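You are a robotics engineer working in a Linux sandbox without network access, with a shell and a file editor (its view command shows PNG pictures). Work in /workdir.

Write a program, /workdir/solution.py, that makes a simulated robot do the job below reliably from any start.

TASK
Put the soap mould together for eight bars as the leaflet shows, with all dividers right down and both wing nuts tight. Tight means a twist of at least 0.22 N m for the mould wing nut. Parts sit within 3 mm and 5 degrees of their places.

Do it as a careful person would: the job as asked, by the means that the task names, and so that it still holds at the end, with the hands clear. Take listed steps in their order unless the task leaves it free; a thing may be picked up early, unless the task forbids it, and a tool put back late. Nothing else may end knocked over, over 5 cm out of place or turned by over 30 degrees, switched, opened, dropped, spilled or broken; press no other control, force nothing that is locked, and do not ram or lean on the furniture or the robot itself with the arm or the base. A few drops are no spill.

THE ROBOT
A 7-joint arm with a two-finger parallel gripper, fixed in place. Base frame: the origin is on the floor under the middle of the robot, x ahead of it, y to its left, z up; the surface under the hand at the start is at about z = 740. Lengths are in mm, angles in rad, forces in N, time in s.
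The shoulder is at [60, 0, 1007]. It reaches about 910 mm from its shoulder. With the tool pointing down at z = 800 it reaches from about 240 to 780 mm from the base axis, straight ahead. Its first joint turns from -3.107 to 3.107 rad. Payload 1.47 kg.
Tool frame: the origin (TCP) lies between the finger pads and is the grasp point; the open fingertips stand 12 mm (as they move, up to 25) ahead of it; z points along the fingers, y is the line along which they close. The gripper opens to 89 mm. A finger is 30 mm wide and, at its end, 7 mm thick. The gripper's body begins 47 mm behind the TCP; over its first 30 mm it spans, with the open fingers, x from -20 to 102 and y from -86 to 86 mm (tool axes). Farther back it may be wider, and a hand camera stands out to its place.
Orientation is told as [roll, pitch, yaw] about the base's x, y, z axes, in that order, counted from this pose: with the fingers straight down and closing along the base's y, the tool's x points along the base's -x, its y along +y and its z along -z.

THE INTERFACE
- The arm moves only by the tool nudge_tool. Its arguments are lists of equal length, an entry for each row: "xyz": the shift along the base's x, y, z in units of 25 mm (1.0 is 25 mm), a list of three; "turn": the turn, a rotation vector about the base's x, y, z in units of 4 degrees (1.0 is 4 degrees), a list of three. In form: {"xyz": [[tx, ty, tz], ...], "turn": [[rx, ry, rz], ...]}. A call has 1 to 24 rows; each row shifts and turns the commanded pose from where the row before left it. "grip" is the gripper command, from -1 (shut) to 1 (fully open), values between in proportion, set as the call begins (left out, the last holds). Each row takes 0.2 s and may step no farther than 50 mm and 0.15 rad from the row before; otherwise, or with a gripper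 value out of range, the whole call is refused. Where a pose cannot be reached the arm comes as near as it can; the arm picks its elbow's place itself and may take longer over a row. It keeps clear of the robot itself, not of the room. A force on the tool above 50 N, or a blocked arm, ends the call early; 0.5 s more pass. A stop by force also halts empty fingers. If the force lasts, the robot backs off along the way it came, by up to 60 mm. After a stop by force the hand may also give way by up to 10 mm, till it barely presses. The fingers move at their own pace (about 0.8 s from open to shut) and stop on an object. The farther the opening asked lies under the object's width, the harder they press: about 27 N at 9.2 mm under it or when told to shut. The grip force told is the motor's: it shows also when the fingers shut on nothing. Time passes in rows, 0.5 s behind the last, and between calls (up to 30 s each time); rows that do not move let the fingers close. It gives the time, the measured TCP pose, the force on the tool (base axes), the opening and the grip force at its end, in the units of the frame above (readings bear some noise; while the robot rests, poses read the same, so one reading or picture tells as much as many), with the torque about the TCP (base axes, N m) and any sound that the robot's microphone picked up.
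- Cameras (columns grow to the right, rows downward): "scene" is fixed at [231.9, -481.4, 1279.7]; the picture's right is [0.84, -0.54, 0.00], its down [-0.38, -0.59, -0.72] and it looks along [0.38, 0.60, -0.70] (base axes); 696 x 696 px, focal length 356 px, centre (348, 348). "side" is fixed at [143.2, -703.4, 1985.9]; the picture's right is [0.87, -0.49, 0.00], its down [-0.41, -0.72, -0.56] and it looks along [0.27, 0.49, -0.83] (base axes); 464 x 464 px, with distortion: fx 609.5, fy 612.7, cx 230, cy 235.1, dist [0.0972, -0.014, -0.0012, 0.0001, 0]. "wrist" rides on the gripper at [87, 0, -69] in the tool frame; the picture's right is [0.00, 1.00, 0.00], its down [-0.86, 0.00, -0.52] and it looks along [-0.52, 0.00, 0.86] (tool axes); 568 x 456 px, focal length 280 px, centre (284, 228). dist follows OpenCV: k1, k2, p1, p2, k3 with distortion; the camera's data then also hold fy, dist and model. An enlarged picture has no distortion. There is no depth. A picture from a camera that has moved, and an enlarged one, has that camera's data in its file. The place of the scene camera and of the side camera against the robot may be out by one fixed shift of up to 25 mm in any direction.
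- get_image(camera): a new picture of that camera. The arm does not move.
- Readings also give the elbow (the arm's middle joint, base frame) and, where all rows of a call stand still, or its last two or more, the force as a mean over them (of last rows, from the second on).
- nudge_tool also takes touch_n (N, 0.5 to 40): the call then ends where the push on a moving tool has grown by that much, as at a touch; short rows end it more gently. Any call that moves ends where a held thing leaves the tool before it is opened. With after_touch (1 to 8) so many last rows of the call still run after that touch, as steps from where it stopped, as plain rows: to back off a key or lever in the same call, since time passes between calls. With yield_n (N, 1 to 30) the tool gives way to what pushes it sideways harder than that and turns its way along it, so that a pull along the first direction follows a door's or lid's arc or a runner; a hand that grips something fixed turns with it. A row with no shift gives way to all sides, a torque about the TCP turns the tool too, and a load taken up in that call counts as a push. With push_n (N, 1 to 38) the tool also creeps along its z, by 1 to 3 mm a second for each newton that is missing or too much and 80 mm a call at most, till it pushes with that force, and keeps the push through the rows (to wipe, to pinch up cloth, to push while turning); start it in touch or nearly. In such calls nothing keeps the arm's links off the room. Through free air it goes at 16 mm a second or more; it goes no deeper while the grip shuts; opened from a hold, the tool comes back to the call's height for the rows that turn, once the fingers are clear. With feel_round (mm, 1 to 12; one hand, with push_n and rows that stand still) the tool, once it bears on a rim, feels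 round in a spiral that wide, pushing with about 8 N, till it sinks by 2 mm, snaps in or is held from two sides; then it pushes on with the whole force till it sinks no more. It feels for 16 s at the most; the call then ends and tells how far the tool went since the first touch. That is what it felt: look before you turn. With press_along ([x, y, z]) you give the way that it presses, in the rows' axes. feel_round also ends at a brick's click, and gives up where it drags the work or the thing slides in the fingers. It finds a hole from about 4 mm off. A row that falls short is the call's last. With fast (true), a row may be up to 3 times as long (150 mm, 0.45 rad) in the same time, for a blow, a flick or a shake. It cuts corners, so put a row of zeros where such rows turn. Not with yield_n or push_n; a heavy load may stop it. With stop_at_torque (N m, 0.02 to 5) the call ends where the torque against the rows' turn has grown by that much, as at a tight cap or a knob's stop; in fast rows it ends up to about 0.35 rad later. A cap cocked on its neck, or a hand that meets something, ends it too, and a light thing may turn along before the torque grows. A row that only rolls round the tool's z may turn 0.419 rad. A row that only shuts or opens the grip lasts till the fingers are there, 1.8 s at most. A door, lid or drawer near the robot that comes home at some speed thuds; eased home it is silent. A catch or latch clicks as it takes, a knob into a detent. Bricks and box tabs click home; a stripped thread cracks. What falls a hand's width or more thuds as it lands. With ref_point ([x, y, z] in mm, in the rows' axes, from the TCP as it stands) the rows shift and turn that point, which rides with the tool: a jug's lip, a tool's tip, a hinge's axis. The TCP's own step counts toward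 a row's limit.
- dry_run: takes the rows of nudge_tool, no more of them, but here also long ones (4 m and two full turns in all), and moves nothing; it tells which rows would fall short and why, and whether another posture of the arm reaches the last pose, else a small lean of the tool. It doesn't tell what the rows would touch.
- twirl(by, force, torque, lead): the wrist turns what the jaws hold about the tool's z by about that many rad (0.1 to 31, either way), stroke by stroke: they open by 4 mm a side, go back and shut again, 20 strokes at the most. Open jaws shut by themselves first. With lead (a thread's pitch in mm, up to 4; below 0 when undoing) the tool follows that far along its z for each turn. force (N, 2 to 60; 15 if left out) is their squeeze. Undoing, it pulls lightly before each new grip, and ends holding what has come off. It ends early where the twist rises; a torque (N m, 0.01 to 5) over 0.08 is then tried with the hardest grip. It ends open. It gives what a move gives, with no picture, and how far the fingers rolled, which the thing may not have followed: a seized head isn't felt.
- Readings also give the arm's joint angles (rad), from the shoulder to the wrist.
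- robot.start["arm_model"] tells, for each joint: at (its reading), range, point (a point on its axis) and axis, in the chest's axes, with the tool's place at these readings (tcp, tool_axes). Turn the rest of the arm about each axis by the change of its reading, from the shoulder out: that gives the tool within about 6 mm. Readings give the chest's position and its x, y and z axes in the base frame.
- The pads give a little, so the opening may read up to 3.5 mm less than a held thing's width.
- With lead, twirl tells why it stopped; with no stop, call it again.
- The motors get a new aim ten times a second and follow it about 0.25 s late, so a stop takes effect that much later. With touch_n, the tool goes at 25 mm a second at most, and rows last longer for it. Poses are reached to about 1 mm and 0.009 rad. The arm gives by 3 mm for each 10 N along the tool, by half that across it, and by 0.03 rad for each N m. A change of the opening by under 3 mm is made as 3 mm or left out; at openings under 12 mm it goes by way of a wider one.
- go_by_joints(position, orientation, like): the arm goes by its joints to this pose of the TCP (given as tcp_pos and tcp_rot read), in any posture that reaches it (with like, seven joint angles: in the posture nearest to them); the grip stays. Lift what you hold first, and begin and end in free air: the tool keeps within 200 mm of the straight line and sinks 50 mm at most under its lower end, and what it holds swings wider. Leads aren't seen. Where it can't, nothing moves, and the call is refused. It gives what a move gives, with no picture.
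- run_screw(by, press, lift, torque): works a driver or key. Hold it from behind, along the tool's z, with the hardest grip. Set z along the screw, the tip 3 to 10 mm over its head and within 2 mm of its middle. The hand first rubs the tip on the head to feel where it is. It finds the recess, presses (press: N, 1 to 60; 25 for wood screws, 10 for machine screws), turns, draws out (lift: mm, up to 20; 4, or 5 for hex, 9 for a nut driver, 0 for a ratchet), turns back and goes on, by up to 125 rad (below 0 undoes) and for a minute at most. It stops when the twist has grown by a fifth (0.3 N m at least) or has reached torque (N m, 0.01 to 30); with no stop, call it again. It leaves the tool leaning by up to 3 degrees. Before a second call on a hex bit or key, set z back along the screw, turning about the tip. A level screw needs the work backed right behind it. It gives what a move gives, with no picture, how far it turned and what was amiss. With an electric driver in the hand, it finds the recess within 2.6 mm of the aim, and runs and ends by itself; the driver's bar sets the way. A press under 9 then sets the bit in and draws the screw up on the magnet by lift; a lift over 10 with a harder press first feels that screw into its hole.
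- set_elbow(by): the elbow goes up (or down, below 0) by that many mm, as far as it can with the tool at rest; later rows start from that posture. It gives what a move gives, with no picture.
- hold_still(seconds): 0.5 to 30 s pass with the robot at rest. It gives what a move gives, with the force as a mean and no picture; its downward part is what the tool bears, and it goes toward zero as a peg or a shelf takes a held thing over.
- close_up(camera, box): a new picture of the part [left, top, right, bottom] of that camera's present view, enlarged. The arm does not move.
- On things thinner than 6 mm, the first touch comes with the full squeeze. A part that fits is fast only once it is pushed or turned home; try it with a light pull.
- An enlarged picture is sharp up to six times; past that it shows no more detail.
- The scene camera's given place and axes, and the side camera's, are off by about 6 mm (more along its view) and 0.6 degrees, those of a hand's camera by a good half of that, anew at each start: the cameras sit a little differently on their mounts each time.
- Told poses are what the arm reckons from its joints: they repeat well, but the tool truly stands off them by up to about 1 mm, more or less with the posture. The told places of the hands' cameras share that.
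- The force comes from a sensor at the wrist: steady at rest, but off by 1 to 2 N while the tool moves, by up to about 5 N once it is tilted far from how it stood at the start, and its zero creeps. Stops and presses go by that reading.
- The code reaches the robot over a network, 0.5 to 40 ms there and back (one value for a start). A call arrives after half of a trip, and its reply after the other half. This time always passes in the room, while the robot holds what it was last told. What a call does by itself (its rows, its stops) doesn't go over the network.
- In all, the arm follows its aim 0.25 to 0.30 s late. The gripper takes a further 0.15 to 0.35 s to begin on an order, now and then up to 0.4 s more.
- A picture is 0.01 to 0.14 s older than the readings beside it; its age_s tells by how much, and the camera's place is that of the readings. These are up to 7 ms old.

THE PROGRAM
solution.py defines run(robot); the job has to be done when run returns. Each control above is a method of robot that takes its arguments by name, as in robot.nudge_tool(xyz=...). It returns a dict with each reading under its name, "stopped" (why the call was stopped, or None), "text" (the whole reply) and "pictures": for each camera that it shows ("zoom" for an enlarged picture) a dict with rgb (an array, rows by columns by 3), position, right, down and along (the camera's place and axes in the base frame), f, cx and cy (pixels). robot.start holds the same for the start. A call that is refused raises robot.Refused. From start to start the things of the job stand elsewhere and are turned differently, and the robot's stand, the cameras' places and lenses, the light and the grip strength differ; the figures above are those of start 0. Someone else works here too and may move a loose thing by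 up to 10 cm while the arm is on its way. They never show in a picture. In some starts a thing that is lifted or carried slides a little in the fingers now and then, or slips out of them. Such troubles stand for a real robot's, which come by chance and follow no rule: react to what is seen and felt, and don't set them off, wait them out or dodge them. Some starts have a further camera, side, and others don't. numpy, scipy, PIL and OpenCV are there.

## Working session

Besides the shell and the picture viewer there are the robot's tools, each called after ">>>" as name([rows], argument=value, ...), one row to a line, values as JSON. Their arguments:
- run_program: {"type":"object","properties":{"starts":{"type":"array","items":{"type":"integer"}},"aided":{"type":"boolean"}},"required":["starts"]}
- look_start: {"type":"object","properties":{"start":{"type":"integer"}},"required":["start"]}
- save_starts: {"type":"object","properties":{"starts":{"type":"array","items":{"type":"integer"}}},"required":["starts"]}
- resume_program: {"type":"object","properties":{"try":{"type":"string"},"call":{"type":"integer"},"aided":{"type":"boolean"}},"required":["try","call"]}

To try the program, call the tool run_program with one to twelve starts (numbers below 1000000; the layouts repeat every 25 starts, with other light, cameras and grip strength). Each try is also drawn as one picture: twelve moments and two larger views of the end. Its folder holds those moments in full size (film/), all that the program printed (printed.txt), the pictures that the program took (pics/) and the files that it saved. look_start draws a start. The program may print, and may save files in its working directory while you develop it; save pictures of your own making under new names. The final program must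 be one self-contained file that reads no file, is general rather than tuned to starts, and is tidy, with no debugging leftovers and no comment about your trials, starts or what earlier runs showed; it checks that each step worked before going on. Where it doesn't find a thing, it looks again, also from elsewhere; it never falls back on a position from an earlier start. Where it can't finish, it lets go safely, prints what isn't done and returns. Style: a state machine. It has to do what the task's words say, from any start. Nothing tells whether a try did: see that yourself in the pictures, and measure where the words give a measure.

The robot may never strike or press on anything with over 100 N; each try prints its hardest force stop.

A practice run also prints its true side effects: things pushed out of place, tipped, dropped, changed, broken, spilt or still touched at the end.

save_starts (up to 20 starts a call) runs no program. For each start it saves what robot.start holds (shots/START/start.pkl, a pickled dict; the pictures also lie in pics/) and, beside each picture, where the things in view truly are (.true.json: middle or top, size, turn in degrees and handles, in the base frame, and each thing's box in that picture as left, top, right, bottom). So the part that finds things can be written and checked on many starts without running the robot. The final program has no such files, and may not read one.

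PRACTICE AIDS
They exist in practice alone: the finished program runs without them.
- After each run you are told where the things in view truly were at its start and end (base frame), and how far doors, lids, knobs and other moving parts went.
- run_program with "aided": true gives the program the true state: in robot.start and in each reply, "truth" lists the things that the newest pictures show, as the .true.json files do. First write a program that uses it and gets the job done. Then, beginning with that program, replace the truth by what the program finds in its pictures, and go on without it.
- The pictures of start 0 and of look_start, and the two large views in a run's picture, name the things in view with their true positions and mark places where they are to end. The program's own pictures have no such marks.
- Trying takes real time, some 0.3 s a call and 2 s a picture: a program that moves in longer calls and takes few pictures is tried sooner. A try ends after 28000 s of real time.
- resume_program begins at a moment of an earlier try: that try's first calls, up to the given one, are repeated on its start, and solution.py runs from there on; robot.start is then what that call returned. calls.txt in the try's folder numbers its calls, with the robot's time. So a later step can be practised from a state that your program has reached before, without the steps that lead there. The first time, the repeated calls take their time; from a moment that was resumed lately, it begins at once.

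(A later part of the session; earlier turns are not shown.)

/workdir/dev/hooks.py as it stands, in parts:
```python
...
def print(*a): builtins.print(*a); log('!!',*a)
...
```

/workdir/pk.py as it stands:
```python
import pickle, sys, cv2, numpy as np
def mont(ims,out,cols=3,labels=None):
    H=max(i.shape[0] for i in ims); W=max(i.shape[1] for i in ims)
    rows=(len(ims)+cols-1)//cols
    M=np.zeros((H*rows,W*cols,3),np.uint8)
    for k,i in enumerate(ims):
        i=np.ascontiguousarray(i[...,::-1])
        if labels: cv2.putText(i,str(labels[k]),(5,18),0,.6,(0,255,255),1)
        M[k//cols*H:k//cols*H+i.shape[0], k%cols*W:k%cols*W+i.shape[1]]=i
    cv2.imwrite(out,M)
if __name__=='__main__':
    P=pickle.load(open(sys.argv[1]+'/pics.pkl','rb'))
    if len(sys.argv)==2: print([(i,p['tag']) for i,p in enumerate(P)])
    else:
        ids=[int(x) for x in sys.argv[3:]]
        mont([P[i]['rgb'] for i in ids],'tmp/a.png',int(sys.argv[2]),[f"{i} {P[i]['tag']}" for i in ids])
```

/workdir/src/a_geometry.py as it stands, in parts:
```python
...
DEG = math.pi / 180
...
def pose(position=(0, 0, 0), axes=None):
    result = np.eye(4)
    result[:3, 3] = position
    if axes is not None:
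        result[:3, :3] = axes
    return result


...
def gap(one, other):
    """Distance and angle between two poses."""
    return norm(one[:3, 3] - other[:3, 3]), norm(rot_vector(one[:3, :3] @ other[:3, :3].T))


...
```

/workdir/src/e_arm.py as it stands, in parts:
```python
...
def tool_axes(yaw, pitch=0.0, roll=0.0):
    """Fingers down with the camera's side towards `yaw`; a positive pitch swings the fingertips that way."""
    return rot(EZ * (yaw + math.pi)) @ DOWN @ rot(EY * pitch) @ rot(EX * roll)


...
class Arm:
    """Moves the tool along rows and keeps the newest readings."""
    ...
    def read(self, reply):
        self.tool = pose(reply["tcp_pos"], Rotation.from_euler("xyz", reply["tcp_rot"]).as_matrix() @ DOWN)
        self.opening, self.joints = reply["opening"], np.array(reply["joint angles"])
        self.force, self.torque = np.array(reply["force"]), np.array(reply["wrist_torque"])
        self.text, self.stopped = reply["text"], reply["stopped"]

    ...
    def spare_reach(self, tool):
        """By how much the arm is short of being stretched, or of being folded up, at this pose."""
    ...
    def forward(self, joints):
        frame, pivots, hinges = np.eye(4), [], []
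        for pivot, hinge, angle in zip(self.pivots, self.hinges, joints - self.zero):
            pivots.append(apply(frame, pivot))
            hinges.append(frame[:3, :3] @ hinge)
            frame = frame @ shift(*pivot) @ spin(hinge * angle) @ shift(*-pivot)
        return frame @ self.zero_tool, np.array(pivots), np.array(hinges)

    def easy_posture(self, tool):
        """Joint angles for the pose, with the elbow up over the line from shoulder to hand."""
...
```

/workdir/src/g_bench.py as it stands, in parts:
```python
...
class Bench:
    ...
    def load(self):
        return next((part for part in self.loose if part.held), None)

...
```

View /workdir/tmp/a.png

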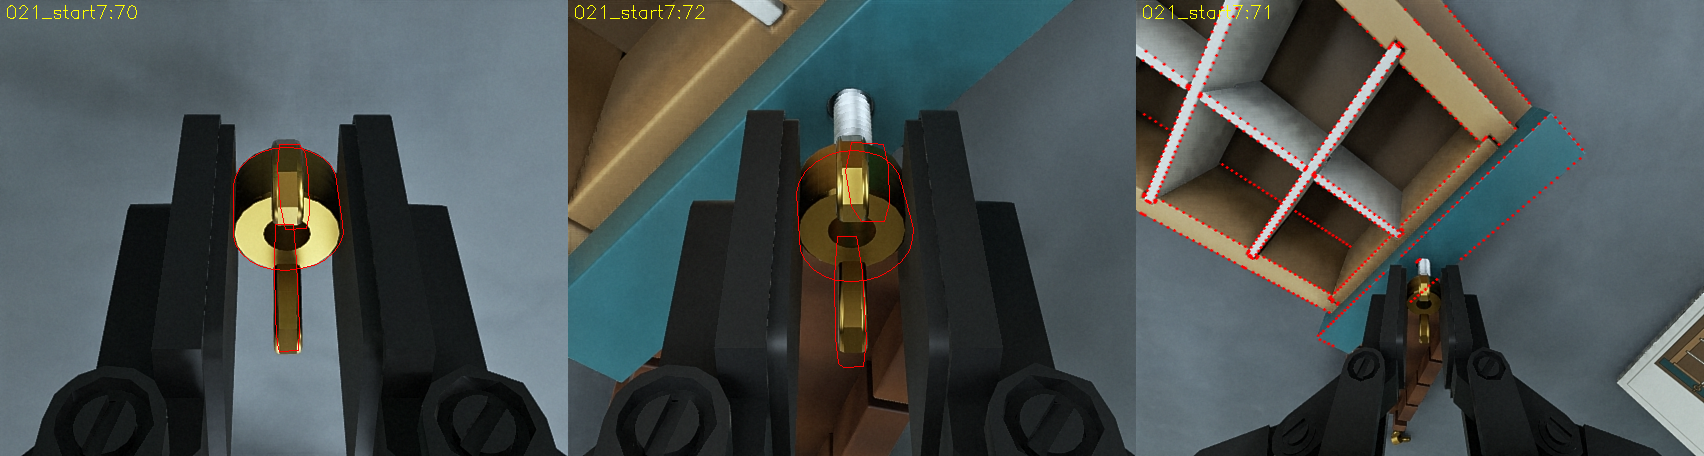

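```bash
cd /workdir && ./sv 4 0.75 021_start10:63 021_start10:64 021_start11:93 021_start11:94 021_start6:65 021_start6:66 021_start10:82 021_start10:83;  W=150 ./lg runs/021_start10 | awk '/== study_nut/{c++} c==1||c==2' | tail -n 22 | cut -c1-120
```

```text
 nut search [63] 0.89 [314.03 -298.99 740.59 | 1.39 4.08 45.08] 
 #380 n14 p 314.1 -298.4 840.2 F -0.1 -0.1 -0.4 M -0.01 -0.03 0.02 o50.8 e -0.3 0.4 0.8
 #381 s by=100 p 314.6 -298.8 839.0 F 0.1 -0.1 -0.2 M -0.01 0.01 0.01 o50.8 
 #382 n2 p 314.0 -299.4 807.1 F 0.2 0.0 0.1 M -0.02 0.02 0.00 o50.8 e -0.4 -0.6 1.1
 #383 n1 p 314.8 -298.2 805.8 F -0.3 0.1 -0.1 M -0.04 -0.05 0.01 o50.8 e 0.4 0.6 -0.2
 nut fit [63, 64] 0.57 [317.37 -297.38 742.56 | -19.13 0.91 58.75] 
!! Setback: a wing nut is not where it was
== search #384
 #385 n1 grip=1.0 p 314.9 -298.3 805.8 F 0.0 0.1 0.0 M -0.04 0.00 0.01 o88.8 e 0.5 0.5 -0.2
 #386 n16 p 196.3 -255.3 989.1 F 0.4 -0.4 0.2 M 0.04 0.05 -0.01 o88.8 e -0.0 0.5 -0.7
 #387 s by=100 p 196.6 -255.0 989.5 F 0.3 0.0 -0.3 M -0.03 0.03 0.00 o88.8 
 #388 n1 p 196.5 -256.5 989.3 F 0.2 0.0 0.0 M -0.02 0.03 0.00 o88.8 e 0.2 -0.7 -0.5
 #390 n4 p 261.7 -357.5 989.8 F 0.1 -0.2 0.2 M 0.00 0.01 0.01 o88.8 e 0.1 -0.9 -0.0
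 #391 s by=100 p 261.5 -356.6 989.6 F -0.1 -0.3 0.0 M 0.00 -0.01 0.02 o88.8 
 #392 n1 p 261.5 -356.6 989.5 F 0.0 -0.1 -0.2 M -0.01 -0.01 0.02 o88.8 e -0.1 -0.0 -0.3
 #394 n7 p 385.0 -275.4 989.6 F -0.3 -0.3 0.2 M 0.02 -0.03 0.03 o88.8 e 0.4 0.1 -0.2
 #395 n1 p 384.7 -275.7 989.6 F -0.1 -0.2 0.3 M 0.01 0.01 0.02 o88.8 e 0.1 -0.2 -0.2
 #397 n5 p 305.1 -160.2 988.8 F -0.3 0.0 0.0 M -0.03 -0.03 0.03 o88.8 e -0.1 0.0 -1.0
 #398 n1 p 305.1 -160.2 989.0 F -0.1 -0.1 0.3 M 0.00 0.01 0.02 o88.8 e -0.1 0.0 -0.8
 fit v[65, 66, 67, 68] B 100/111 e0 d[0.72 0.27 0.07 0 0.02 -0.08]
 fit v[65, 66, 67, 68] B 100/111 e0 d[-0.21 0.11 0.04 0 0.01 0.05]; LS 79/90 e6 d[0.13 -0.23 -0.01 0.01 0 -0.16]; LS 0/0
== choose #399
```

View /workdir/tmp/a.png

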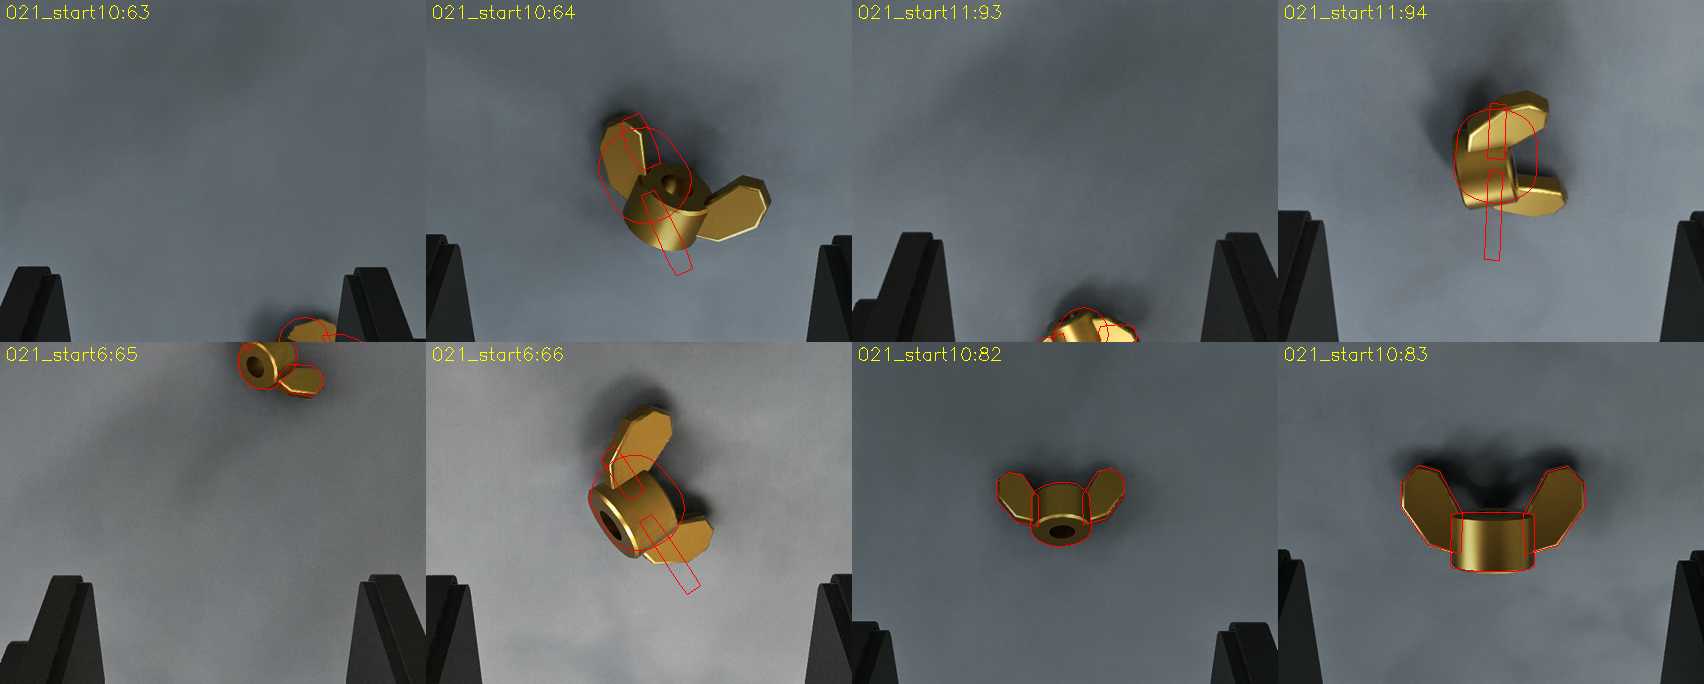

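```bash
cd /workdir && f(){ W=330 ./lg runs/021_start$1 | awk '/== choose/{c=1} c' | sed -e 's/ d\[[^]]*\]//g' -e 's/Setback: //'; }; f 1 | grep -B12 -A3 'way down was blocked' | cut -c1-140; echo ---- 0; f 0 | grep -E '^(== (approach|find|search|press)|!!| fit)' | sed -n '12,44p' | cut -c1-150
```

```text
 #91 n1 grip=-1.0 p 624.5 175.1 789.3 F -13.6 -2.4 36.3 M -1.34 -0.60 -0.60 o15.7 e 228.8 41.0 -6.9
 #92 n4 p 622.2 173.4 790.9 F 1.5 -0.8 7.8 M -0.61 -0.39 -0.01 o14.3 e 226.5 39.3 -25.3
 best v[17] LS 13/116 e2 [-12.13 -0.00 3.73 | 180.00 16.00 -0.02]
== carry #93
 #94 n22 p 721.4 214.7 901.3 F -0.1 -0.4 -1.6 M 0.03 -0.03 -0.03 o14.0 out of reach, approached as far as the arm can: row 7 (row 7: the arm
 #95 n2 p 721.0 214.7 868.1 F -0.1 -0.2 -1.3 M -0.02 -0.03 -0.02 o14.0 e 85.5 266.5 -30.9
 fit v[18] LS* 18/149 e3
== reset_grip #96
!! the long side has shifted in the fingers
 #97 n24 p 697.8 216.5 982.9 F -0.3 -0.1 -1.3 M -0.01 -0.06 -0.02 o14.0 out of reach, approached as far as the arm can: row 3 (row 3: the ar
 #98 n3 p 595.4 159.7 983.6 F -0.1 -0.3 -1.1 M 0.00 -0.05 -0.02 o14.0 e 237.7 -6.1 -147.9
 #99 n12 p 607.2 159.2 797.9 F -1.9 -1.3 3.5 M -0.47 -0.19 -0.23 o14.0 stopped in row 12: the force on the tool passed its limit at 68 N (th
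!! the way down was blocked: stopped in row 12: the force on the tool passed its limit at 68 N (the readings are from after the stop); the c
== recover #99
 #100 h secon=0.5 p 607.9 159.5 798.1 F -2.3 -0.9 4.0 M -0.46 -0.23 -0.22 o13.5 
 #101 n10 p 607.3 159.4 856.7 F -0.4 -0.3 -1.8 M 0.02 -0.06 -0.03 o13.5 e 0.1 0.2 -1.2
---- 0
 fit v[17] LS* 74/104 e18
 fit v[18] B 93/93 e19
 fit v[18] B 93/93 e19; LS 166/166 e30; LS* 73/104 e18
 fit v[19] B 51/51 e1
 fit v[19] B 51/51 e1; LS 25/25 e6; LS* 98/105 e15
 fit v[20] B 91/91 e18
 fit v[20] B 90/90 e18; LS 181/181 e33; LS 105/105 e15
== approach #111 SE c0.0 seat
 fit v[22] SE* 64/64 e18
 fit v[23] B 67/67 e56
 fit v[23] B 68/68 e56; LS 128/129 e19; LS 107/110 e18; SE* 65/65 e18
 fit v[24] B 57/57 e50
 fit v[24] B 56/56 e50; LS 109/110 e18; LS 83/83 e12; SE* 64/65 e18
 fit v[25] B 48/49 e43
 fit v[25] B 47/47 e42; LS 119/126 e21; LS 93/95 e17; SE 92/100 e12
== approach #144 SE c0.0 seat
 fit v[27] SE* 42/65 e6
!! the short end has shifted in the fingers
 fit v[29] SE* 57/66 e12
 fit v[30] B 63/64 e56
 fit v[30] B 63/64 e56; LS 129/130 e23; LS 102/102 e18; SE 0/0 e0; SE* 45/65 e0
 fit v[31] B 61/61 e55
 fit v[31] B 61/61 e55; LS 106/107 e18; LS 83/83 e12; SE 0/0 e0; SE* 42/65 e0
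== press_home #184
 fit v[32] B 135/136 e56
 fit v[32] B 155/156 e56; LS 2/135 e1; LS 138/138 e27; SE 14/14 e6; SE 30/38 e0
== approach #197 LD c0.0 seat
 fit v[34] LD* 63/65 e19
 fit v[35] B 9/9 e0
 fit v[35] B 75/77 e0; LS 56/186 e1; LS 162/168 e18; SE 1/7 e0; SE 82/90 e6; LD* 46/64 e3
!! the mould is not as it was
== find_mould #211
 fit v[36, 37, 38, 39] B 342/466 e189
```

```bash
cd /workdir && f(){ W=330 ./lg runs/021_start$1 | awk '/== choose/{c=1} c' | sed -e 's/ d\[[^]]*\]//g' -e 's/Setback: //'; }; f 1 | grep -B22 -m1 '#91 ' | cut -c1-330 | tail -n 17; echo ---- 0; f 0 | awk '/fit v\[27\]/{c=1} /fit v\[32\]/{exit} c' | grep -v '^ fit'| tail -n 31 | cut -c1-110
```

```text
 fit v[15] LS* 138/159 e36
 fit v[16] B 32/32 e19
 fit v[16] B 32/32 e19; LS 47/47 e12; LS* 128/159 e36
== touch_off #80
 #81 n20 touch=3 p 713.2 200.2 822.5 F -0.3 -0.3 -1.4 M 0.01 -0.05 -0.02 o14.0 e 66.4 234.2 -0.6
 #82 n10 touch=6 p 712.3 200.0 815.2 F 0.7 -1.2 2.2 M 0.33 0.13 -0.07 o14.0 e 65.5 234.0 1.1
 #83 n2 p 712.3 199.7 812.8 F 0.7 -1.1 2.0 M 0.35 0.11 -0.09 o14.0 e 65.5 233.7 0.7
 #84 n5 p 712.7 200.1 841.2 F -0.1 -0.5 -1.7 M 0.03 -0.02 -0.02 o14.0 e 65.9 234.1 -0.9
== reset_grip #84
!! the long side has shifted in the fingers
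 #85 n24 p 686.2 201.0 1018.6 F 0.0 -0.4 -1.4 M 0.01 -0.03 -0.02 o14.0 out of reach, approached as far as the arm can: row 5 (row 5: the arm is stretched; short by 45.0 mm and 0.0 rad)
 #86 n2 p 617.9 174.1 1019.2 F -0.3 -0.1 -1.2 M -0.04 -0.05 -0.02 o14.0 e 222.2 40.0 -89.5
 #87 n11 p 618.7 171.8 814.4 F 0.3 -1.6 -0.5 M 0.07 -0.09 -0.14 o14.0 e 223.0 37.7 -89.0
 #88 n24 touch=8 p 619.2 174.4 813.1 F 0.8 0.4 0.4 M 0.02 -0.05 -0.10 o14.0 TOUCH3: e 223.5 40.3 -30.5
 #89 n1 grip=-0.5 p 618.8 174.0 813.2 F -0.3 -0.2 0.0 M 0.03 -0.03 -0.03 o22.4 e 223.1 39.9 -30.4
 #90 n16 p 624.9 176.1 789.6 F -10.9 -0.4 36.4 M -1.34 -0.56 -0.34 o23.2 e 229.2 42.0 -6.6
 #91 n1 grip=-1.0 p 624.5 175.1 789.3 F -13.6 -2.4 36.3 M -1.34 -0.60 -0.60 o15.7 e 228.8 41.0 -6.9
---- 0
== touch_off #168
 #169 n8 touch=3 p 622.0 37.6 865.0 F 0.1 0.6 -0.9 M -0.09 0.03 -0.01 o12.0 e 0.3 1.0 -0.1
 #170 n9 touch=6 p 622.3 37.6 859.6 F -0.9 1.2 4.3 M -0.21 0.08 -0.04 o12.0 e 0.6 1.0 3.5
 #171 n2 p 622.5 37.5 859.6 F -2.6 1.1 7.4 M 0.04 0.11 0.01 o12.0 e 0.8 0.9 5.5
 #172 n7 p 630.7 35.5 863.4 F -0.2 0.4 -0.4 M -0.06 -0.02 -0.01 o12.0 e 0.3 0.5 0.3
== enter #173
 #174 n2 p 629.4 33.4 862.2 F -0.1 0.6 -0.9 M -0.09 0.00 0.00 o12.0 e -0.5 0.3 -0.0
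 #175 n10 touch=2.5 stop_=0.14 p 630.0 35.9 861.0 F 0.3 0.6 -0.8 M -0.10 0.05 -0.01 o12.0 e -0.3 0.7 0.5
 #176 n7 touch=3 p 630.6 39.0 860.2 F 0.4 0.6 -0.9 M -0.10 0.05 -0.01 o12.0 e -0.4 0.1 -0.3
 #177 n1 p 630.6 38.8 860.3 F 0.1 0.6 -0.8 M -0.10 0.02 -0.01 o12.0 e -0.4 -0.1 -0.2
 #178 n10 touch=2.5 stop_=0.14 p 630.9 37.7 857.1 F 0.0 0.3 -0.9 M -0.05 0.00 -0.01 o12.0 e 0.3 0.9 0.4
== sink #178
 #179 n3 touch=6 p 630.9 35.4 856.8 F -0.5 0.6 -0.7 M -0.06 -0.03 0.01 o12.0 e 0.6 0.6 0.1
 #180 n24 touch=5 p 631.2 35.9 812.1 F 1.2 2.2 0.6 M -0.04 -0.02 0.01 o12.0 TOUCH24: e 0.9 1.1 -0.0
 #181 n2 p 631.1 35.9 812.0 F 0.8 3.0 2.6 M -0.10 0.05 -0.01 o12.0 e 0.8 1.1 1.9
 #182 n1 p 630.9 35.7 812.4 F 0.9 3.0 0.9 M -0.08 -0.03 0.01 o12.0 e 0.6 0.9 0.4
 #183 n1 grip=-0.41 p 630.3 35.3 812.0 F -0.2 0.6 -0.2 M -0.07 -0.03 -0.01 o26.0 e 0.0 0.5 0.0
 #184 n6 p 629.9 34.9 866.6 F 0.0 0.5 0.1 M -0.07 0.02 -0.01 o26.0 e -0.3 0.3 -0.4
== press_home #184
 #185 n1 p 630.1 35.1 891.0 F -0.3 0.3 -0.7 M -0.04 -0.04 -0.01 o26.0 e -0.1 0.5 -1.0
 #186 n1 grip=-1.0 p 630.6 35.3 891.9 F -0.2 0.6 -0.4 M -0.09 -0.03 -0.01 o0.0 e 0.4 0.7 -0.1
 #187 n3 touch=4 p 628.6 21.2 891.5 F 0.0 0.4 -0.2 M -0.05 0.01 0.00 o0.0 e 0.7 0.1 0.4
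 #188 n24 touch=6 p 628.3 21.6 843.0 F -0.1 0.6 -0.1 M -0.08 -0.01 0.00 o0.0 
 #189 n7 touch=6 p 628.9 21.7 835.3 F 0.0 0.4 0.6 M -0.07 0.02 -0.01 o0.0 TOUCH7: e 1.0 0.6 0.0
 #190 n3 touch=6 p 628.7 21.7 835.3 F 0.0 0.5 0.4 M -0.05 -0.01 -0.01 o0.0 TOUCH3: e 0.8 0.6 0.0
 #191 n6 p 628.2 21.4 891.0 F 0.2 0.3 -0.3 M -0.04 0.03 -0.01 o0.0 e 0.3 0.3 -0.1
 #192 n16 touch=4 p 642.6 98.1 890.6 F 0.1 0.5 -0.3 M -0.07 0.03 -0.01 o0.0 e 0.8 0.9 -0.5
 #193 n24 touch=6 p 643.1 98.5 842.4 F -0.2 0.2 -0.4 M -0.02 -0.03 0.00 o0.0 
 #194 n7 touch=6 p 643.2 98.6 835.2 F 0.3 0.5 0.8 M -0.06 0.05 -0.01 o0.0 TOUCH7: e 1.4 1.4 0.0
 #195 n3 touch=6 p 643.3 98.6 835.2 F 0.1 0.7 0.3 M -0.09 0.05 -0.01 o0.0 TOUCH3: e 1.5 1.4 0.0
 #196 n6 p 642.5 98.4 891.5 F 0.1 0.4 -0.5 M -0.05 0.01 -0.02 o0.0 e 0.7 1.2 0.4
```

```bash
cd /workdir && f(){ W=330 ./lg runs/021_start$1 | awk '/== choose/{c=1} c' | sed -e 's/Setback: //' -e 's/out of reach, approached as far as the arm can: //'; }; f 1 | grep -B14 -A3 -m1 'short by' | cut -c1-200; for s in 0 2 3 5 6 7 8 9 10 11; do echo $s $(grep -c 'short by' runs/021_start$s/log.txt); done | tr '\n' ';'
```

```text
== choose #65
== approach #65 LS c3.4 seat
 #66 n1 grip=-0.37 p 556.4 56.4 862.2 F 0.1 0.2 -0.2 M -0.05 0.02 0.00 o27.5 e -0.3 -1.1 -0.1
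 #67 n24 p 601.3 240.5 858.5 F -0.2 -0.4 -0.1 M 0.06 -0.02 -0.02 o27.5 
 #68 n4 p 720.5 293.5 858.3 F -0.1 0.1 0.0 M 0.00 -0.02 -0.01 o27.5 e -0.0 0.3 1.3
 #69 s by=100 p 720.4 292.8 857.8 F -0.2 -0.2 -0.3 M 0.04 -0.02 -0.02 o27.5 
 #70 n1 p 720.2 292.7 850.1 F -0.1 -0.4 -0.3 M 0.07 -0.01 -0.01 o27.5 e -0.3 -0.5 0.7
 best v[14] LS 204/204 e42 [729.21 339.37 796.17 | -0.07 0.11 -100.32] d[-0.13 0.27 0.03 0 0.27 0.1]
== take #71
 #72 n2 p 721.1 298.0 831.5 F -0.4 -0.5 -0.2 M 0.05 -0.01 -0.02 o27.5 e -0.7 -0.2 0.6
 #73 n9 touch=5 p 723.3 308.3 797.5 F -0.3 -0.4 -0.2 M 0.07 -0.03 -0.02 o27.5 e -0.2 0.3 1.1
 #74 n1 grip=-1.0 p 722.9 308.1 797.5 F 0.1 0.2 0.1 M 0.05 0.01 -0.02 o14.0 e -0.6 0.1 1.1
 #75 n5 touch=15 p 723.2 307.8 822.3 F -0.1 -0.7 -1.6 M 0.06 0.01 -0.01 o14.0 e -0.3 -0.2 0.9
== carry #75
 #76 n24 p 718.7 200.7 934.8 F -0.1 -0.2 -1.5 M 0.00 -0.01 -0.01 o14.0 row 12 (row 12: the arm is stretched; short by 6.0 mm and 0.035 rad)
 #77 n8 p 717.3 193.2 934.2 F -0.1 -0.2 -1.8 M -0.01 -0.01 -0.01 o14.0 row 1 (row 1: the arm is stretched; short by 7.0 mm and 0.052 rad) e 65.7 235.6 0.4
 #78 n2 p 717.7 192.3 899.8 F 0.0 -0.1 -1.3 M -0.03 -0.02 -0.04 o14.0 e 66.1 234.7 -0.2
 fit v[15] LS* 138/159 e36 d[0.42 -0.01 -0.01 0 0.01 -0.03]
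0 0;2 0;3 0;5 1;6 31;7 0;8 0;9 3;10 37;11 1;
```

```bash
cd /workdir && for s in 2 5; do echo "--- $s"; W=400 ./lg runs/021_start$s | awk '/== choose/{c=1} c' | sed -e 's/Setback: //' | awk '/^== (approach|search|find|recover|press|put)/||/^!!/{print substr($0,1,70)} /^ #/{ if (($(NF)!="" ) && match($0,/ F [-0-9. ]* M/)) { split(substr($0,RSTART+3,RLENGTH-5),a," "); if (a[1]*a[1]+a[2]*a[2]>16) print substr($0,1,120)} } /^ fit/{ if (match($0,/ B [0-9]*\/[0-9]* e[0-9]* d\[[^]]*\]/)) {s=substr($0,RSTART,RLENGTH); split(substr(s,index(s,"[")+1),b," "); if (b[1]*b[1]+b[2]*b[2]>6) print $1,$2,s}}'; done
```

```text
--- 2
== approach #35 LS c0.0 seat
!! the long side has shifted in the fingers
== approach #81 LS c0.0 seat
 #92 n4 p 654.8 32.3 929.5 F 4.6 -0.8 0.4 M 0.05 -0.56 0.39 o22.6 e 1.8 -1.5 2.6
 #93 s by=100 p 654.5 33.3 928.7 F 4.7 -0.3 -0.5 M -0.08 -0.56 0.38 o22.6 
 #94 n2 p 653.7 35.7 898.0 F 4.8 1.6 2.9 M -0.28 -0.50 0.42 o22.6 e 0.7 1.9 2.3
 #95 n1 p 653.2 34.7 896.1 F 4.9 2.5 1.1 M -0.29 -0.46 0.41 o22.9 e 0.2 0.9 0.4
!! the long side has shifted in the fingers
fit v[20]  B 15/91 e10 d[-2.61 -3.28 0.02 0 0 0.49]
!! the mould is not as it was
== find_mould #110
fit v[21,  B 265/1345 e194 d[1.7 -2.06 -0.04 -0.01 0.01 -3.6]
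fit v[21,  B 448/1391 e296 d[0.16 3.06 0.02 0.01 0.01 -1.52]
!! the long side has shifted in the fingers
!! the long side has shifted in the fingers
== approach #170 SE c0.0 seat
== approach #203 SE c0.0 seat
== approach #234 LD c0.0 seat
== approach #268 CD c0.0 seat
== approach #300 CD c0.0 seat
== approach #330 CD c0.0 seat
== approach #371 CB c2.7 seat
== search #395
!! Not to be found: clamp bar
!! Not done: a clamp bar, a wing nut, a wing nut
--- 5
== approach #35 LS c0.0 seat
== approach #65 LS c0.0 seat
== approach #96 SE c0.0 seat
== approach #128 SE c0.0 seat
== approach #160 LD c0.0 seat
== approach #191 CD c0.0 seat
== approach #224 CD c0.0 seat
== approach #254 CD c0.0 seat
== approach #284 CB c3.3 seat
!! the clamp bar has shifted in the fingers
 #300 n9 p 740.1 -0.6 858.7 F -6.7 0.1 17.8 M -0.04 0.52 0.01 o24.4 e 359.9 -77.0 14.0
!! the part has left the fingers
== recover #304
== search #308
!! the base of the mould is not to be seen
== recover #322
== search #326
== approach #340 CB c5.3 seat
!! There is no way to take hold of a clamp bar
!! Not done: a clamp bar, a wing nut, a wing nut
```

```bash
cd /workdir && f(){ W=330 ./lg runs/021_start$1 | sed -e 's/Setback: //' -e 's/out of reach, approached as far as the arm can: //' -e 's/ d\[[^]]*\]//g'; }; f 2 | awk '/approach #81/{c=1} c' | head -13 | cut -c1-120; echo; f 5 | awk '/approach #284/{c=1} c' | sed -n '12,26p' | cut -c1-190; for s in 6 9 10 11; do f $s | grep -o 'p [-0-9. ]* F\|row [0-9]*: .*short by.*rad)' | grep -B1 short | tr '\n' ' ' | sed 's/ -- /\n/g' | cut -c1-130 | head -2; echo; done; grep -h 'short by' runs/021_start1/calls.txt runs/021_start1/printed.txt | head -2
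```

```text
== approach #81 LS c0.0 seat
 #82 n1 grip=-0.37 p 518.7 27.2 863.1 F 0.7 0.7 -0.1 M -0.11 0.10 0.00 o27.8 e -0.6 -0.2 0.3
 #83 n10 p 484.1 332.2 856.5 F 1.2 0.6 0.6 M -0.07 0.15 0.00 o27.8 e -0.1 0.0 1.1
 #84 n1 p 483.4 332.3 854.3 F 0.6 0.5 0.1 M -0.06 0.10 0.01 o27.8 e -0.8 0.1 0.3
 best v[16] LS 176/176 e30 [484.67 332.10 802.01 | 0.01 0.23 -89.96]
== take #85
 #86 n2 p 483.5 331.6 835.7 F 0.6 0.2 0.3 M -0.03 0.09 0.00 o27.8 e -1.2 -0.4 0.7
 #87 n10 touch=5 p 484.2 331.7 799.6 F 0.4 0.0 -0.1 M 0.01 0.05 0.00 o27.8 e -0.5 -0.4 0.6
 #88 n1 grip=-1.0 p 484.2 331.5 799.3 F 0.6 0.2 0.2 M -0.06 0.04 -0.01 o14.1 e -0.5 -0.6 0.3
 #89 n5 touch=15 p 483.8 331.4 824.3 F 0.7 0.3 -1.0 M -0.04 0.10 0.01 o14.1 e -0.9 -0.7 0.3
== carry #89
 #90 n24 p 689.5 279.2 927.0 F 0.8 0.7 -1.6 M -0.07 0.10 0.00 o14.1 
 #91 n24 p 748.3 48.0 927.8 F 3.1 -0.6 -0.8 M 0.04 -0.03 0.38 o14.8 

 #294 n5 touch=15 p 762.5 223.8 800.3 F 0.4 0.3 -1.9 M -0.03 0.05 0.01 o24.9 e -0.0 0.8 0.3
== carry #294
 #295 n11 p 723.4 -0.9 914.4 F 0.1 0.1 -1.7 M 0.00 0.02 0.01 o24.9 e -0.0 -0.2 -0.2
 #296 s by=100 p 723.7 -0.3 914.9 F 0.1 0.2 -1.5 M -0.02 0.01 0.01 o24.9 
 #297 n2 p 723.0 -0.7 894.0 F -0.1 0.0 -1.2 M -0.01 -0.01 0.01 o24.9 e -0.4 0.0 0.3
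 fit v[50] CB* 54/115 e13
== reset_grip #298
!! the clamp bar has shifted in the fingers
 #299 n18 p 739.2 -0.1 1006.2 F 0.1 0.1 -1.6 M 0.00 0.02 0.01 o24.9 row 4 (row 4: the arm is stretched; short by 11.0 mm and 0.0 rad) e 359.0 -76.5 -1.2
 #300 n9 p 740.1 -0.6 858.7 F -6.7 0.1 17.8 M -0.04 0.52 0.01 o24.4 e 359.9 -77.0 14.0
 #301 n24 touch=8 p 740.0 -0.9 858.9 F -1.0 0.3 -1.2 M -0.03 -0.07 0.00 o24.4 TOUCH4: e 359.8 -77.3 14.2
 #302 n1 grip=-0.28 p 739.1 -0.5 857.9 F 0.0 0.0 0.5 M -0.01 0.06 0.02 o31.9 e 358.9 -76.9 13.2
 #303 n23 p 740.4 -1.0 857.1 F -3.2 -1.1 1.7 M 0.07 0.04 0.01 o34.7 stopped in row 15: the force on the tool passed its limit at 54 N (the readings are from after the stop); the commanded po
 #304 n1 grip=-1.0 p 743.1 -1.7 857.9 F -1.4 -0.2 3.9 M -0.01 0.05 0.00 o0.0 
!! the part has left the fingers
p 365.3 -305.6 802.8 F row 4: joint 5 at its end (1 is at the shoulder); short by 18.0 mm and 0.0 rad)
p 365.6 -305.0 798.7 F row 6: joint 5 at its end (1 is at the shoulder); short by 4.0 mm and 0.0 rad)

p 324.4 76.0 853.5 F row 17: joint 6, 7 at its end (1 is at the shoulder); short by 0.0 mm and 0.017 rad)
p 422.8 -430.7 878.9 F row 6: the arm is stretched; short by 4.0 mm and 0.0 rad)

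p 365.4 -305.5 805.9 F row 3: joint 5 at its end (1 is at the shoulder); short by 6.0 mm and 0.0 rad)
p 344.5 -334.1 839.4 F row 10: joint 6, 7 at its end (1 is at the shoulder); short by 3.0 mm and 0.07 rad)

p 366.4 -305.4 802.9 F row 3: joint 5 at its end (1 is at the shoulder); short by 4.0 mm and 0.0 rad) 
```

```bash
cd /workdir && cat > dev/t16.py <<'EOF'
exec(open('/workdir/dev/util.py').read())
class R: start=pickle.load(open('shots/0/start.pkl','rb'))
arm=Arm(R); print(arm.limits.T, arm.wrist_back, arm.wrist_aside, arm.length, arm.pivots)
def row(r,z,p,h=0,ro=0):
    T=pose((60+r,0,z),tool_axes(h*DEG,p*DEG,ro*DEG)); j=arm.easy_posture(T); print(r,z,p,h,j,'%.0f'%arm.spare_reach(T),'%.1f'%gap(arm.forward(j)[0],T)[0])
for r in (200,236,275,330,400): row(r,850,0)
for r in (440,500,560,620): row(r,757,63)
row(500,880,63); row(560,880,63); row(400,800,48); row(480,800,48); row(300,800,24); row(400,800,48,90); row(300,1100,31)
EOF
python3 dev/t16.py; ./sv 2 1 021_start2:17n 021_start2:3n; grep -m1 'rect L' runs/021_start2/log.txt; grep -h -m1 'rect L ' runs/021_start*/log.txt
```

```text
[[-3.05 -2.02 -3.05 -0.05 -3.05 -1.66 -3.05]
 [ 3.05  2.06  3.05  3.16  3.05  3.11  3.05]] 246.83526528709535 75.88729676730641 648.8463834178135 [[  59.9   -0.1 1007. ]
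 [  59.9   -0.1 1007. ]
 [  76.8 -178.4 1238.9]
 [ 122.2 -155.9 1252.9]
 [ 394.5   64.9 1232.7]
 [ 394.5   64.9 1232.7]
 [ 447.   119.7 1135.6]]
200 850 0 0 [-0.   -0.93 -0.    3.09 -0.    0.98 -0.  ] 13 0.0
236 850 0 0 [-0.   -0.7  -0.    2.99 -0.    0.85 -0.  ] 44 0.2
275 850 0 0 [-0.   -0.5  -0.    2.87 -0.    0.77 -0.  ] 79 0.0
330 850 0 0 [-0.   -0.28 -0.    2.7  -0.    0.72 -0.  ] 130 0.0
400 850 0 0 [-0.   -0.05 -0.    2.46 -0.    0.72 -0.  ] 196 0.0
440 757 63 0 [-0.    0.92  0.    2.67 -0.   -1.55 -0.  ] 60 0.0
500 757 63 0 [-0.    0.88 -0.    2.52 -0.   -1.36  0.  ] 120 0.1
560 757 63 0 [-0.    0.89 -0.    2.34 -0.   -1.2   0.  ] 180 0.0
620 757 63 0 [-0.    0.93 -0.    2.15 -0.   -1.04  0.  ] 229 0.5
500 880 63 0 [-0.    0.36  0.    2.74 -0.   -1.05  0.  ] 119 0.1
560 880 63 0 [-0.    0.44 -0.    2.53 -0.   -0.93  0.  ] 177 0.0
400 800 48 0 [-0.    0.38  0.    2.96 -0.   -1.04 -0.  ] 53 0.0
480 800 48 0 [-0.    0.43 -0.    2.72 -0.   -0.84  0.  ] 125 0.0
300 800 24 0 [ 0.   -0.31 -0.    3.16  0.   -0.14 -0.  ] -9 6.8
400 800 48 90 [-0.37  0.33 -0.01  2.28  0.88  1.12 -2.58] 229 0.0
300 1100 31 0 [ 0.   -1.08 -0.    2.64 -0.    1.04 -0.  ] 13 0.2
  rect L 0.35 [880.15 -51.13 766.49 | 62.00 0.00 -77.45]
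  rect L 0.35 [878.17 -19.37 766.49 | 62.00 0.00 -89.52]
  rect L 0.37 [869.30 64.54 766.49 | 62.00 -0.00 -89.87]
  rect L 0.34 [873.46 8.73 766.49 | 62.00 0.00 -89.80]
  rect L 0.37 [856.29 18.91 766.49 | 62.00 0.00 -91.67]
  rect L 0.35 [880.15 -51.13 766.49 | 62.00 0.00 -77.45]
  rect L 0.34 [930.51 131.93 766.49 | 62.00 0.00 -89.78]
  rect L 0.34 [980.18 86.17 766.49 | 62.00 0.00 -90.51]
  rect L 0.41 [814.85 131.36 766.49 | 62.00 0.00 -100.78]
  rect L 0.43 [795.95 31.08 766.49 | 62.00 -0.00 -83.22]
  rect L 0.31 [869.96 255.89 766.49 | 62.00 0.00 -93.51]
  rect L 0.43 [802.74 66.30 766.49 | 62.00 0.00 -74.16]
```

View /workdir/tmp/a.png

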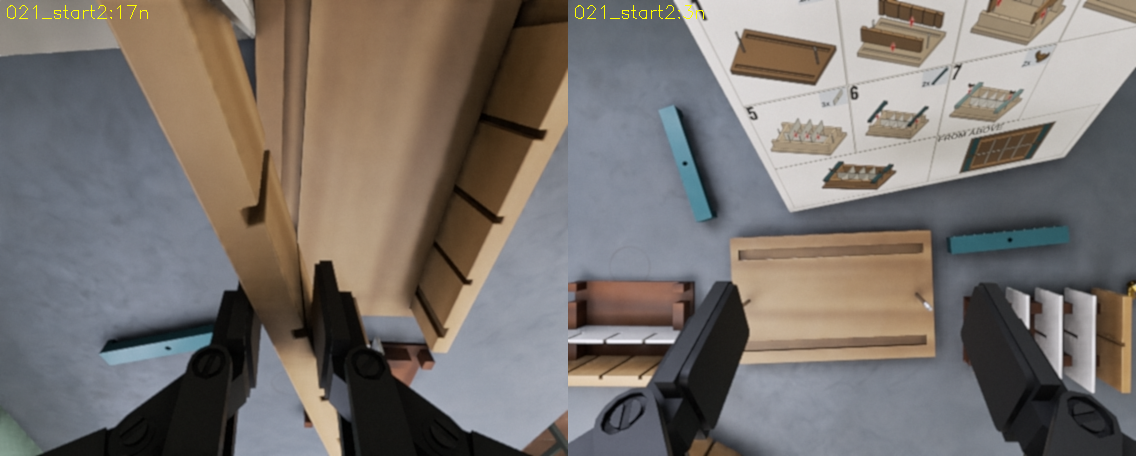

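```bash
cd /workdir && f(){ W=330 ./lg runs/021_start$1 | sed -e 's/Setback: //' ; }; f 2 | grep -E 'CB|== (choose|search)' | sed -n '1,7p;20,30p' | cut -c1-120; echo; f 5 | grep -E 'CB' | sed -n '9,30p' | cut -c1-150| head -8; echo; f 7 | grep -B1 -A1 'clamp bar is not'  | cut -c1-150;  f 9 | grep -B2 'clamp bar has'  | cut -c1-150; f 11 | grep -B2 'short end has' | grep fit | cut -c1-150; N=$(f 7 | grep -B1 'clamp bar is not' | grep -o 'v\[[0-9]*' | tr -d 'v['); M=$(f 11 | grep -B2 -m1 'short end has' | grep -o 'v\[[0-9]*' | tr -d 'v['); ./sv 3 1 021_start5:50 021_start7:$N 021_start11:$M
```

```text
 rect CB 0.89 [671.20 -226.80 760.00 | 0.00 0.00 96.58]
 best v[0, 1, 2, 3, 4, 5, 6] CB 653/662 e93 [671.26 -225.81 759.23 | 0.21 -0.04 96.14] d[0.98 -0.18 -0.77 0.21 -0.04 -0.
 best v[0, 1, 2, 3, 4, 5, 6] CB 395/395 e61 [778.73 247.12 759.95 | -0.07 0.02 18.83] d[1.68 1.3 -0.05 -0.06 0.02 -0.7]
 rect CB 0.78 [777.63 245.32 760.00 | 0.00 0.00 18.98]
 best v[0, 1, 2, 3, 4, 5, 6] CB 395/395 e61 [778.75 247.13 759.94 | -0.06 0.04 18.83] d[1.65 1.35 -0.06 -0.06 0.04 -0.15
 best v[0, 1, 2, 3, 4, 5, 6] CB 302/423 e3 [767.02 243.14 759.97 | -0.08 -0.14 18.83] d[2.15 -0.71 -0.03 -0.08 -0.14 -0.
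== choose #35
 fit v[64] CB* 99/113 e20 d[-0.03 -0.16 -0.65 0 0.15 -0.04]
== choose #395
== search #395
 rect CB 0.77 [619.68 -239.38 748.78 | 116.80 -1.28 102.20]
 best v[68, 69, 70, 71, 72, 73, 74] CB 285/619 e33 [616.85 -239.18 751.99 | 116.25 -0.30 101.12] d[0.87 1.62 -3.86 -0.56
 best v[68, 69, 70, 71, 72, 73, 74] CB 232/419 e26 [620.24 -239.88 758.05 | 152.88 0.36 -78.84] d[-0.37 -0.02 -18.63 -4.
 best v[68, 69, 70, 71, 72, 73, 74] CB 255/666 e13 [611.80 -224.77 753.46 | 126.97 -0.39 101.14] d[-1.46 3.26 -4.19 -0.3
 rect CB 0.66 [617.24 -240.95 762.22 | -34.38 3.14 -77.69]
 best v[68, 69, 70, 71, 72, 73, 74] CB 369/917 e24 [618.61 -240.65 757.02 | -34.42 0.31 -78.84] d[0.28 4.08 -3.49 -0.01 
 best v[68, 69, 70, 71, 72, 73, 74] CB 65/394 e22 [600.64 -243.72 759.85 | -144.92 -11.18 105.47] d[-0.67 -0.05 -19.94 -
 rect CB 0.75 [619.08 -239.19 748.60 | 120.25 0.96 100.05]

 fit v[50] CB* 54/115 e13 d[-0.35 -0.01 -0.2 0 -0.26 0.05]
 fit v[55, 56, 57, 58] CB 192/192 e27 d[-0.53 -0.37 -0.06 0.04 -0.06 -0.1]
 rect CB 0.64 [785.79 23.43 753.82 | 80.48 0.81 -107.72]
 best v[55, 56, 57, 58] CB 219/489 e67 [808.86 16.42 744.81 | 99.74 -0.11 71.33] d[-0.22 -4.91 -25.27 -0.83 178.96 -0.33]
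 best v[55, 56, 57, 58] CB 274/398 e94 [801.40 19.78 744.55 | 151.85 1.84 -107.81] d[5.54 -3.93 3.61 -0.97 1.3 4.6]
 best v[55, 56, 57, 58] CB 166/346 e7 [793.34 -3.00 746.01 | 153.17 0.56 -108.40] d[0.52 -2.96 -22.81 -3.15 -179.12 0.29]
 rect CB 0.80 [800.70 18.70 756.00 | 7.39 -1.05 73.24]
 best v[55, 56, 57, 58] CB 473/538 e48 [802.54 18.62 751.63 | 3.54 -0.19 71.40] d[0.38 -2.33 -4.11 -3.87 0.68 -1.91]

 best v[54] CB 0/144 e0 [758.03 387.80 760.20 | 0.07 -0.07 -163.68] d[0. 0 0. 0 0. 0.]
!! a clamp bar is not where it was
== search #316
 fit v[58] CB* 35/103 e13 d[-0.05 -0.01 -0.51 0 -0.44 0.02]
== reset_grip #340
!! the clamp bar has shifted in the fingers
 fit v[27] SE* 40/64 e18 d[-0.2 -0.06 -0.65 0 0.48 0.]
 fit v[29] SE* 40/64 e18 d[-0.47 -0.05 -0.39 0 0.58 -0.01]
 fit v[31] SE* 44/64 e18 d[-0.68 -0.04 -0.64 0 0.17 0.]
 fit v[33] SE* 41/64 e18 d[-0.42 -0.03 -0.14 0 0.6 -0.]
 fit v[35] SE* 43/66 e18 d[0.47 -0.04 -1.46 0 2.17 -0.01]
 fit v[37] SE* 30/66 e11 d[0.72 0 -0.18 0 0.56 0.]
 fit v[39] SE* 41/64 e17 d[-0.62 -0.05 -0.87 0 0.33 -0.]
```

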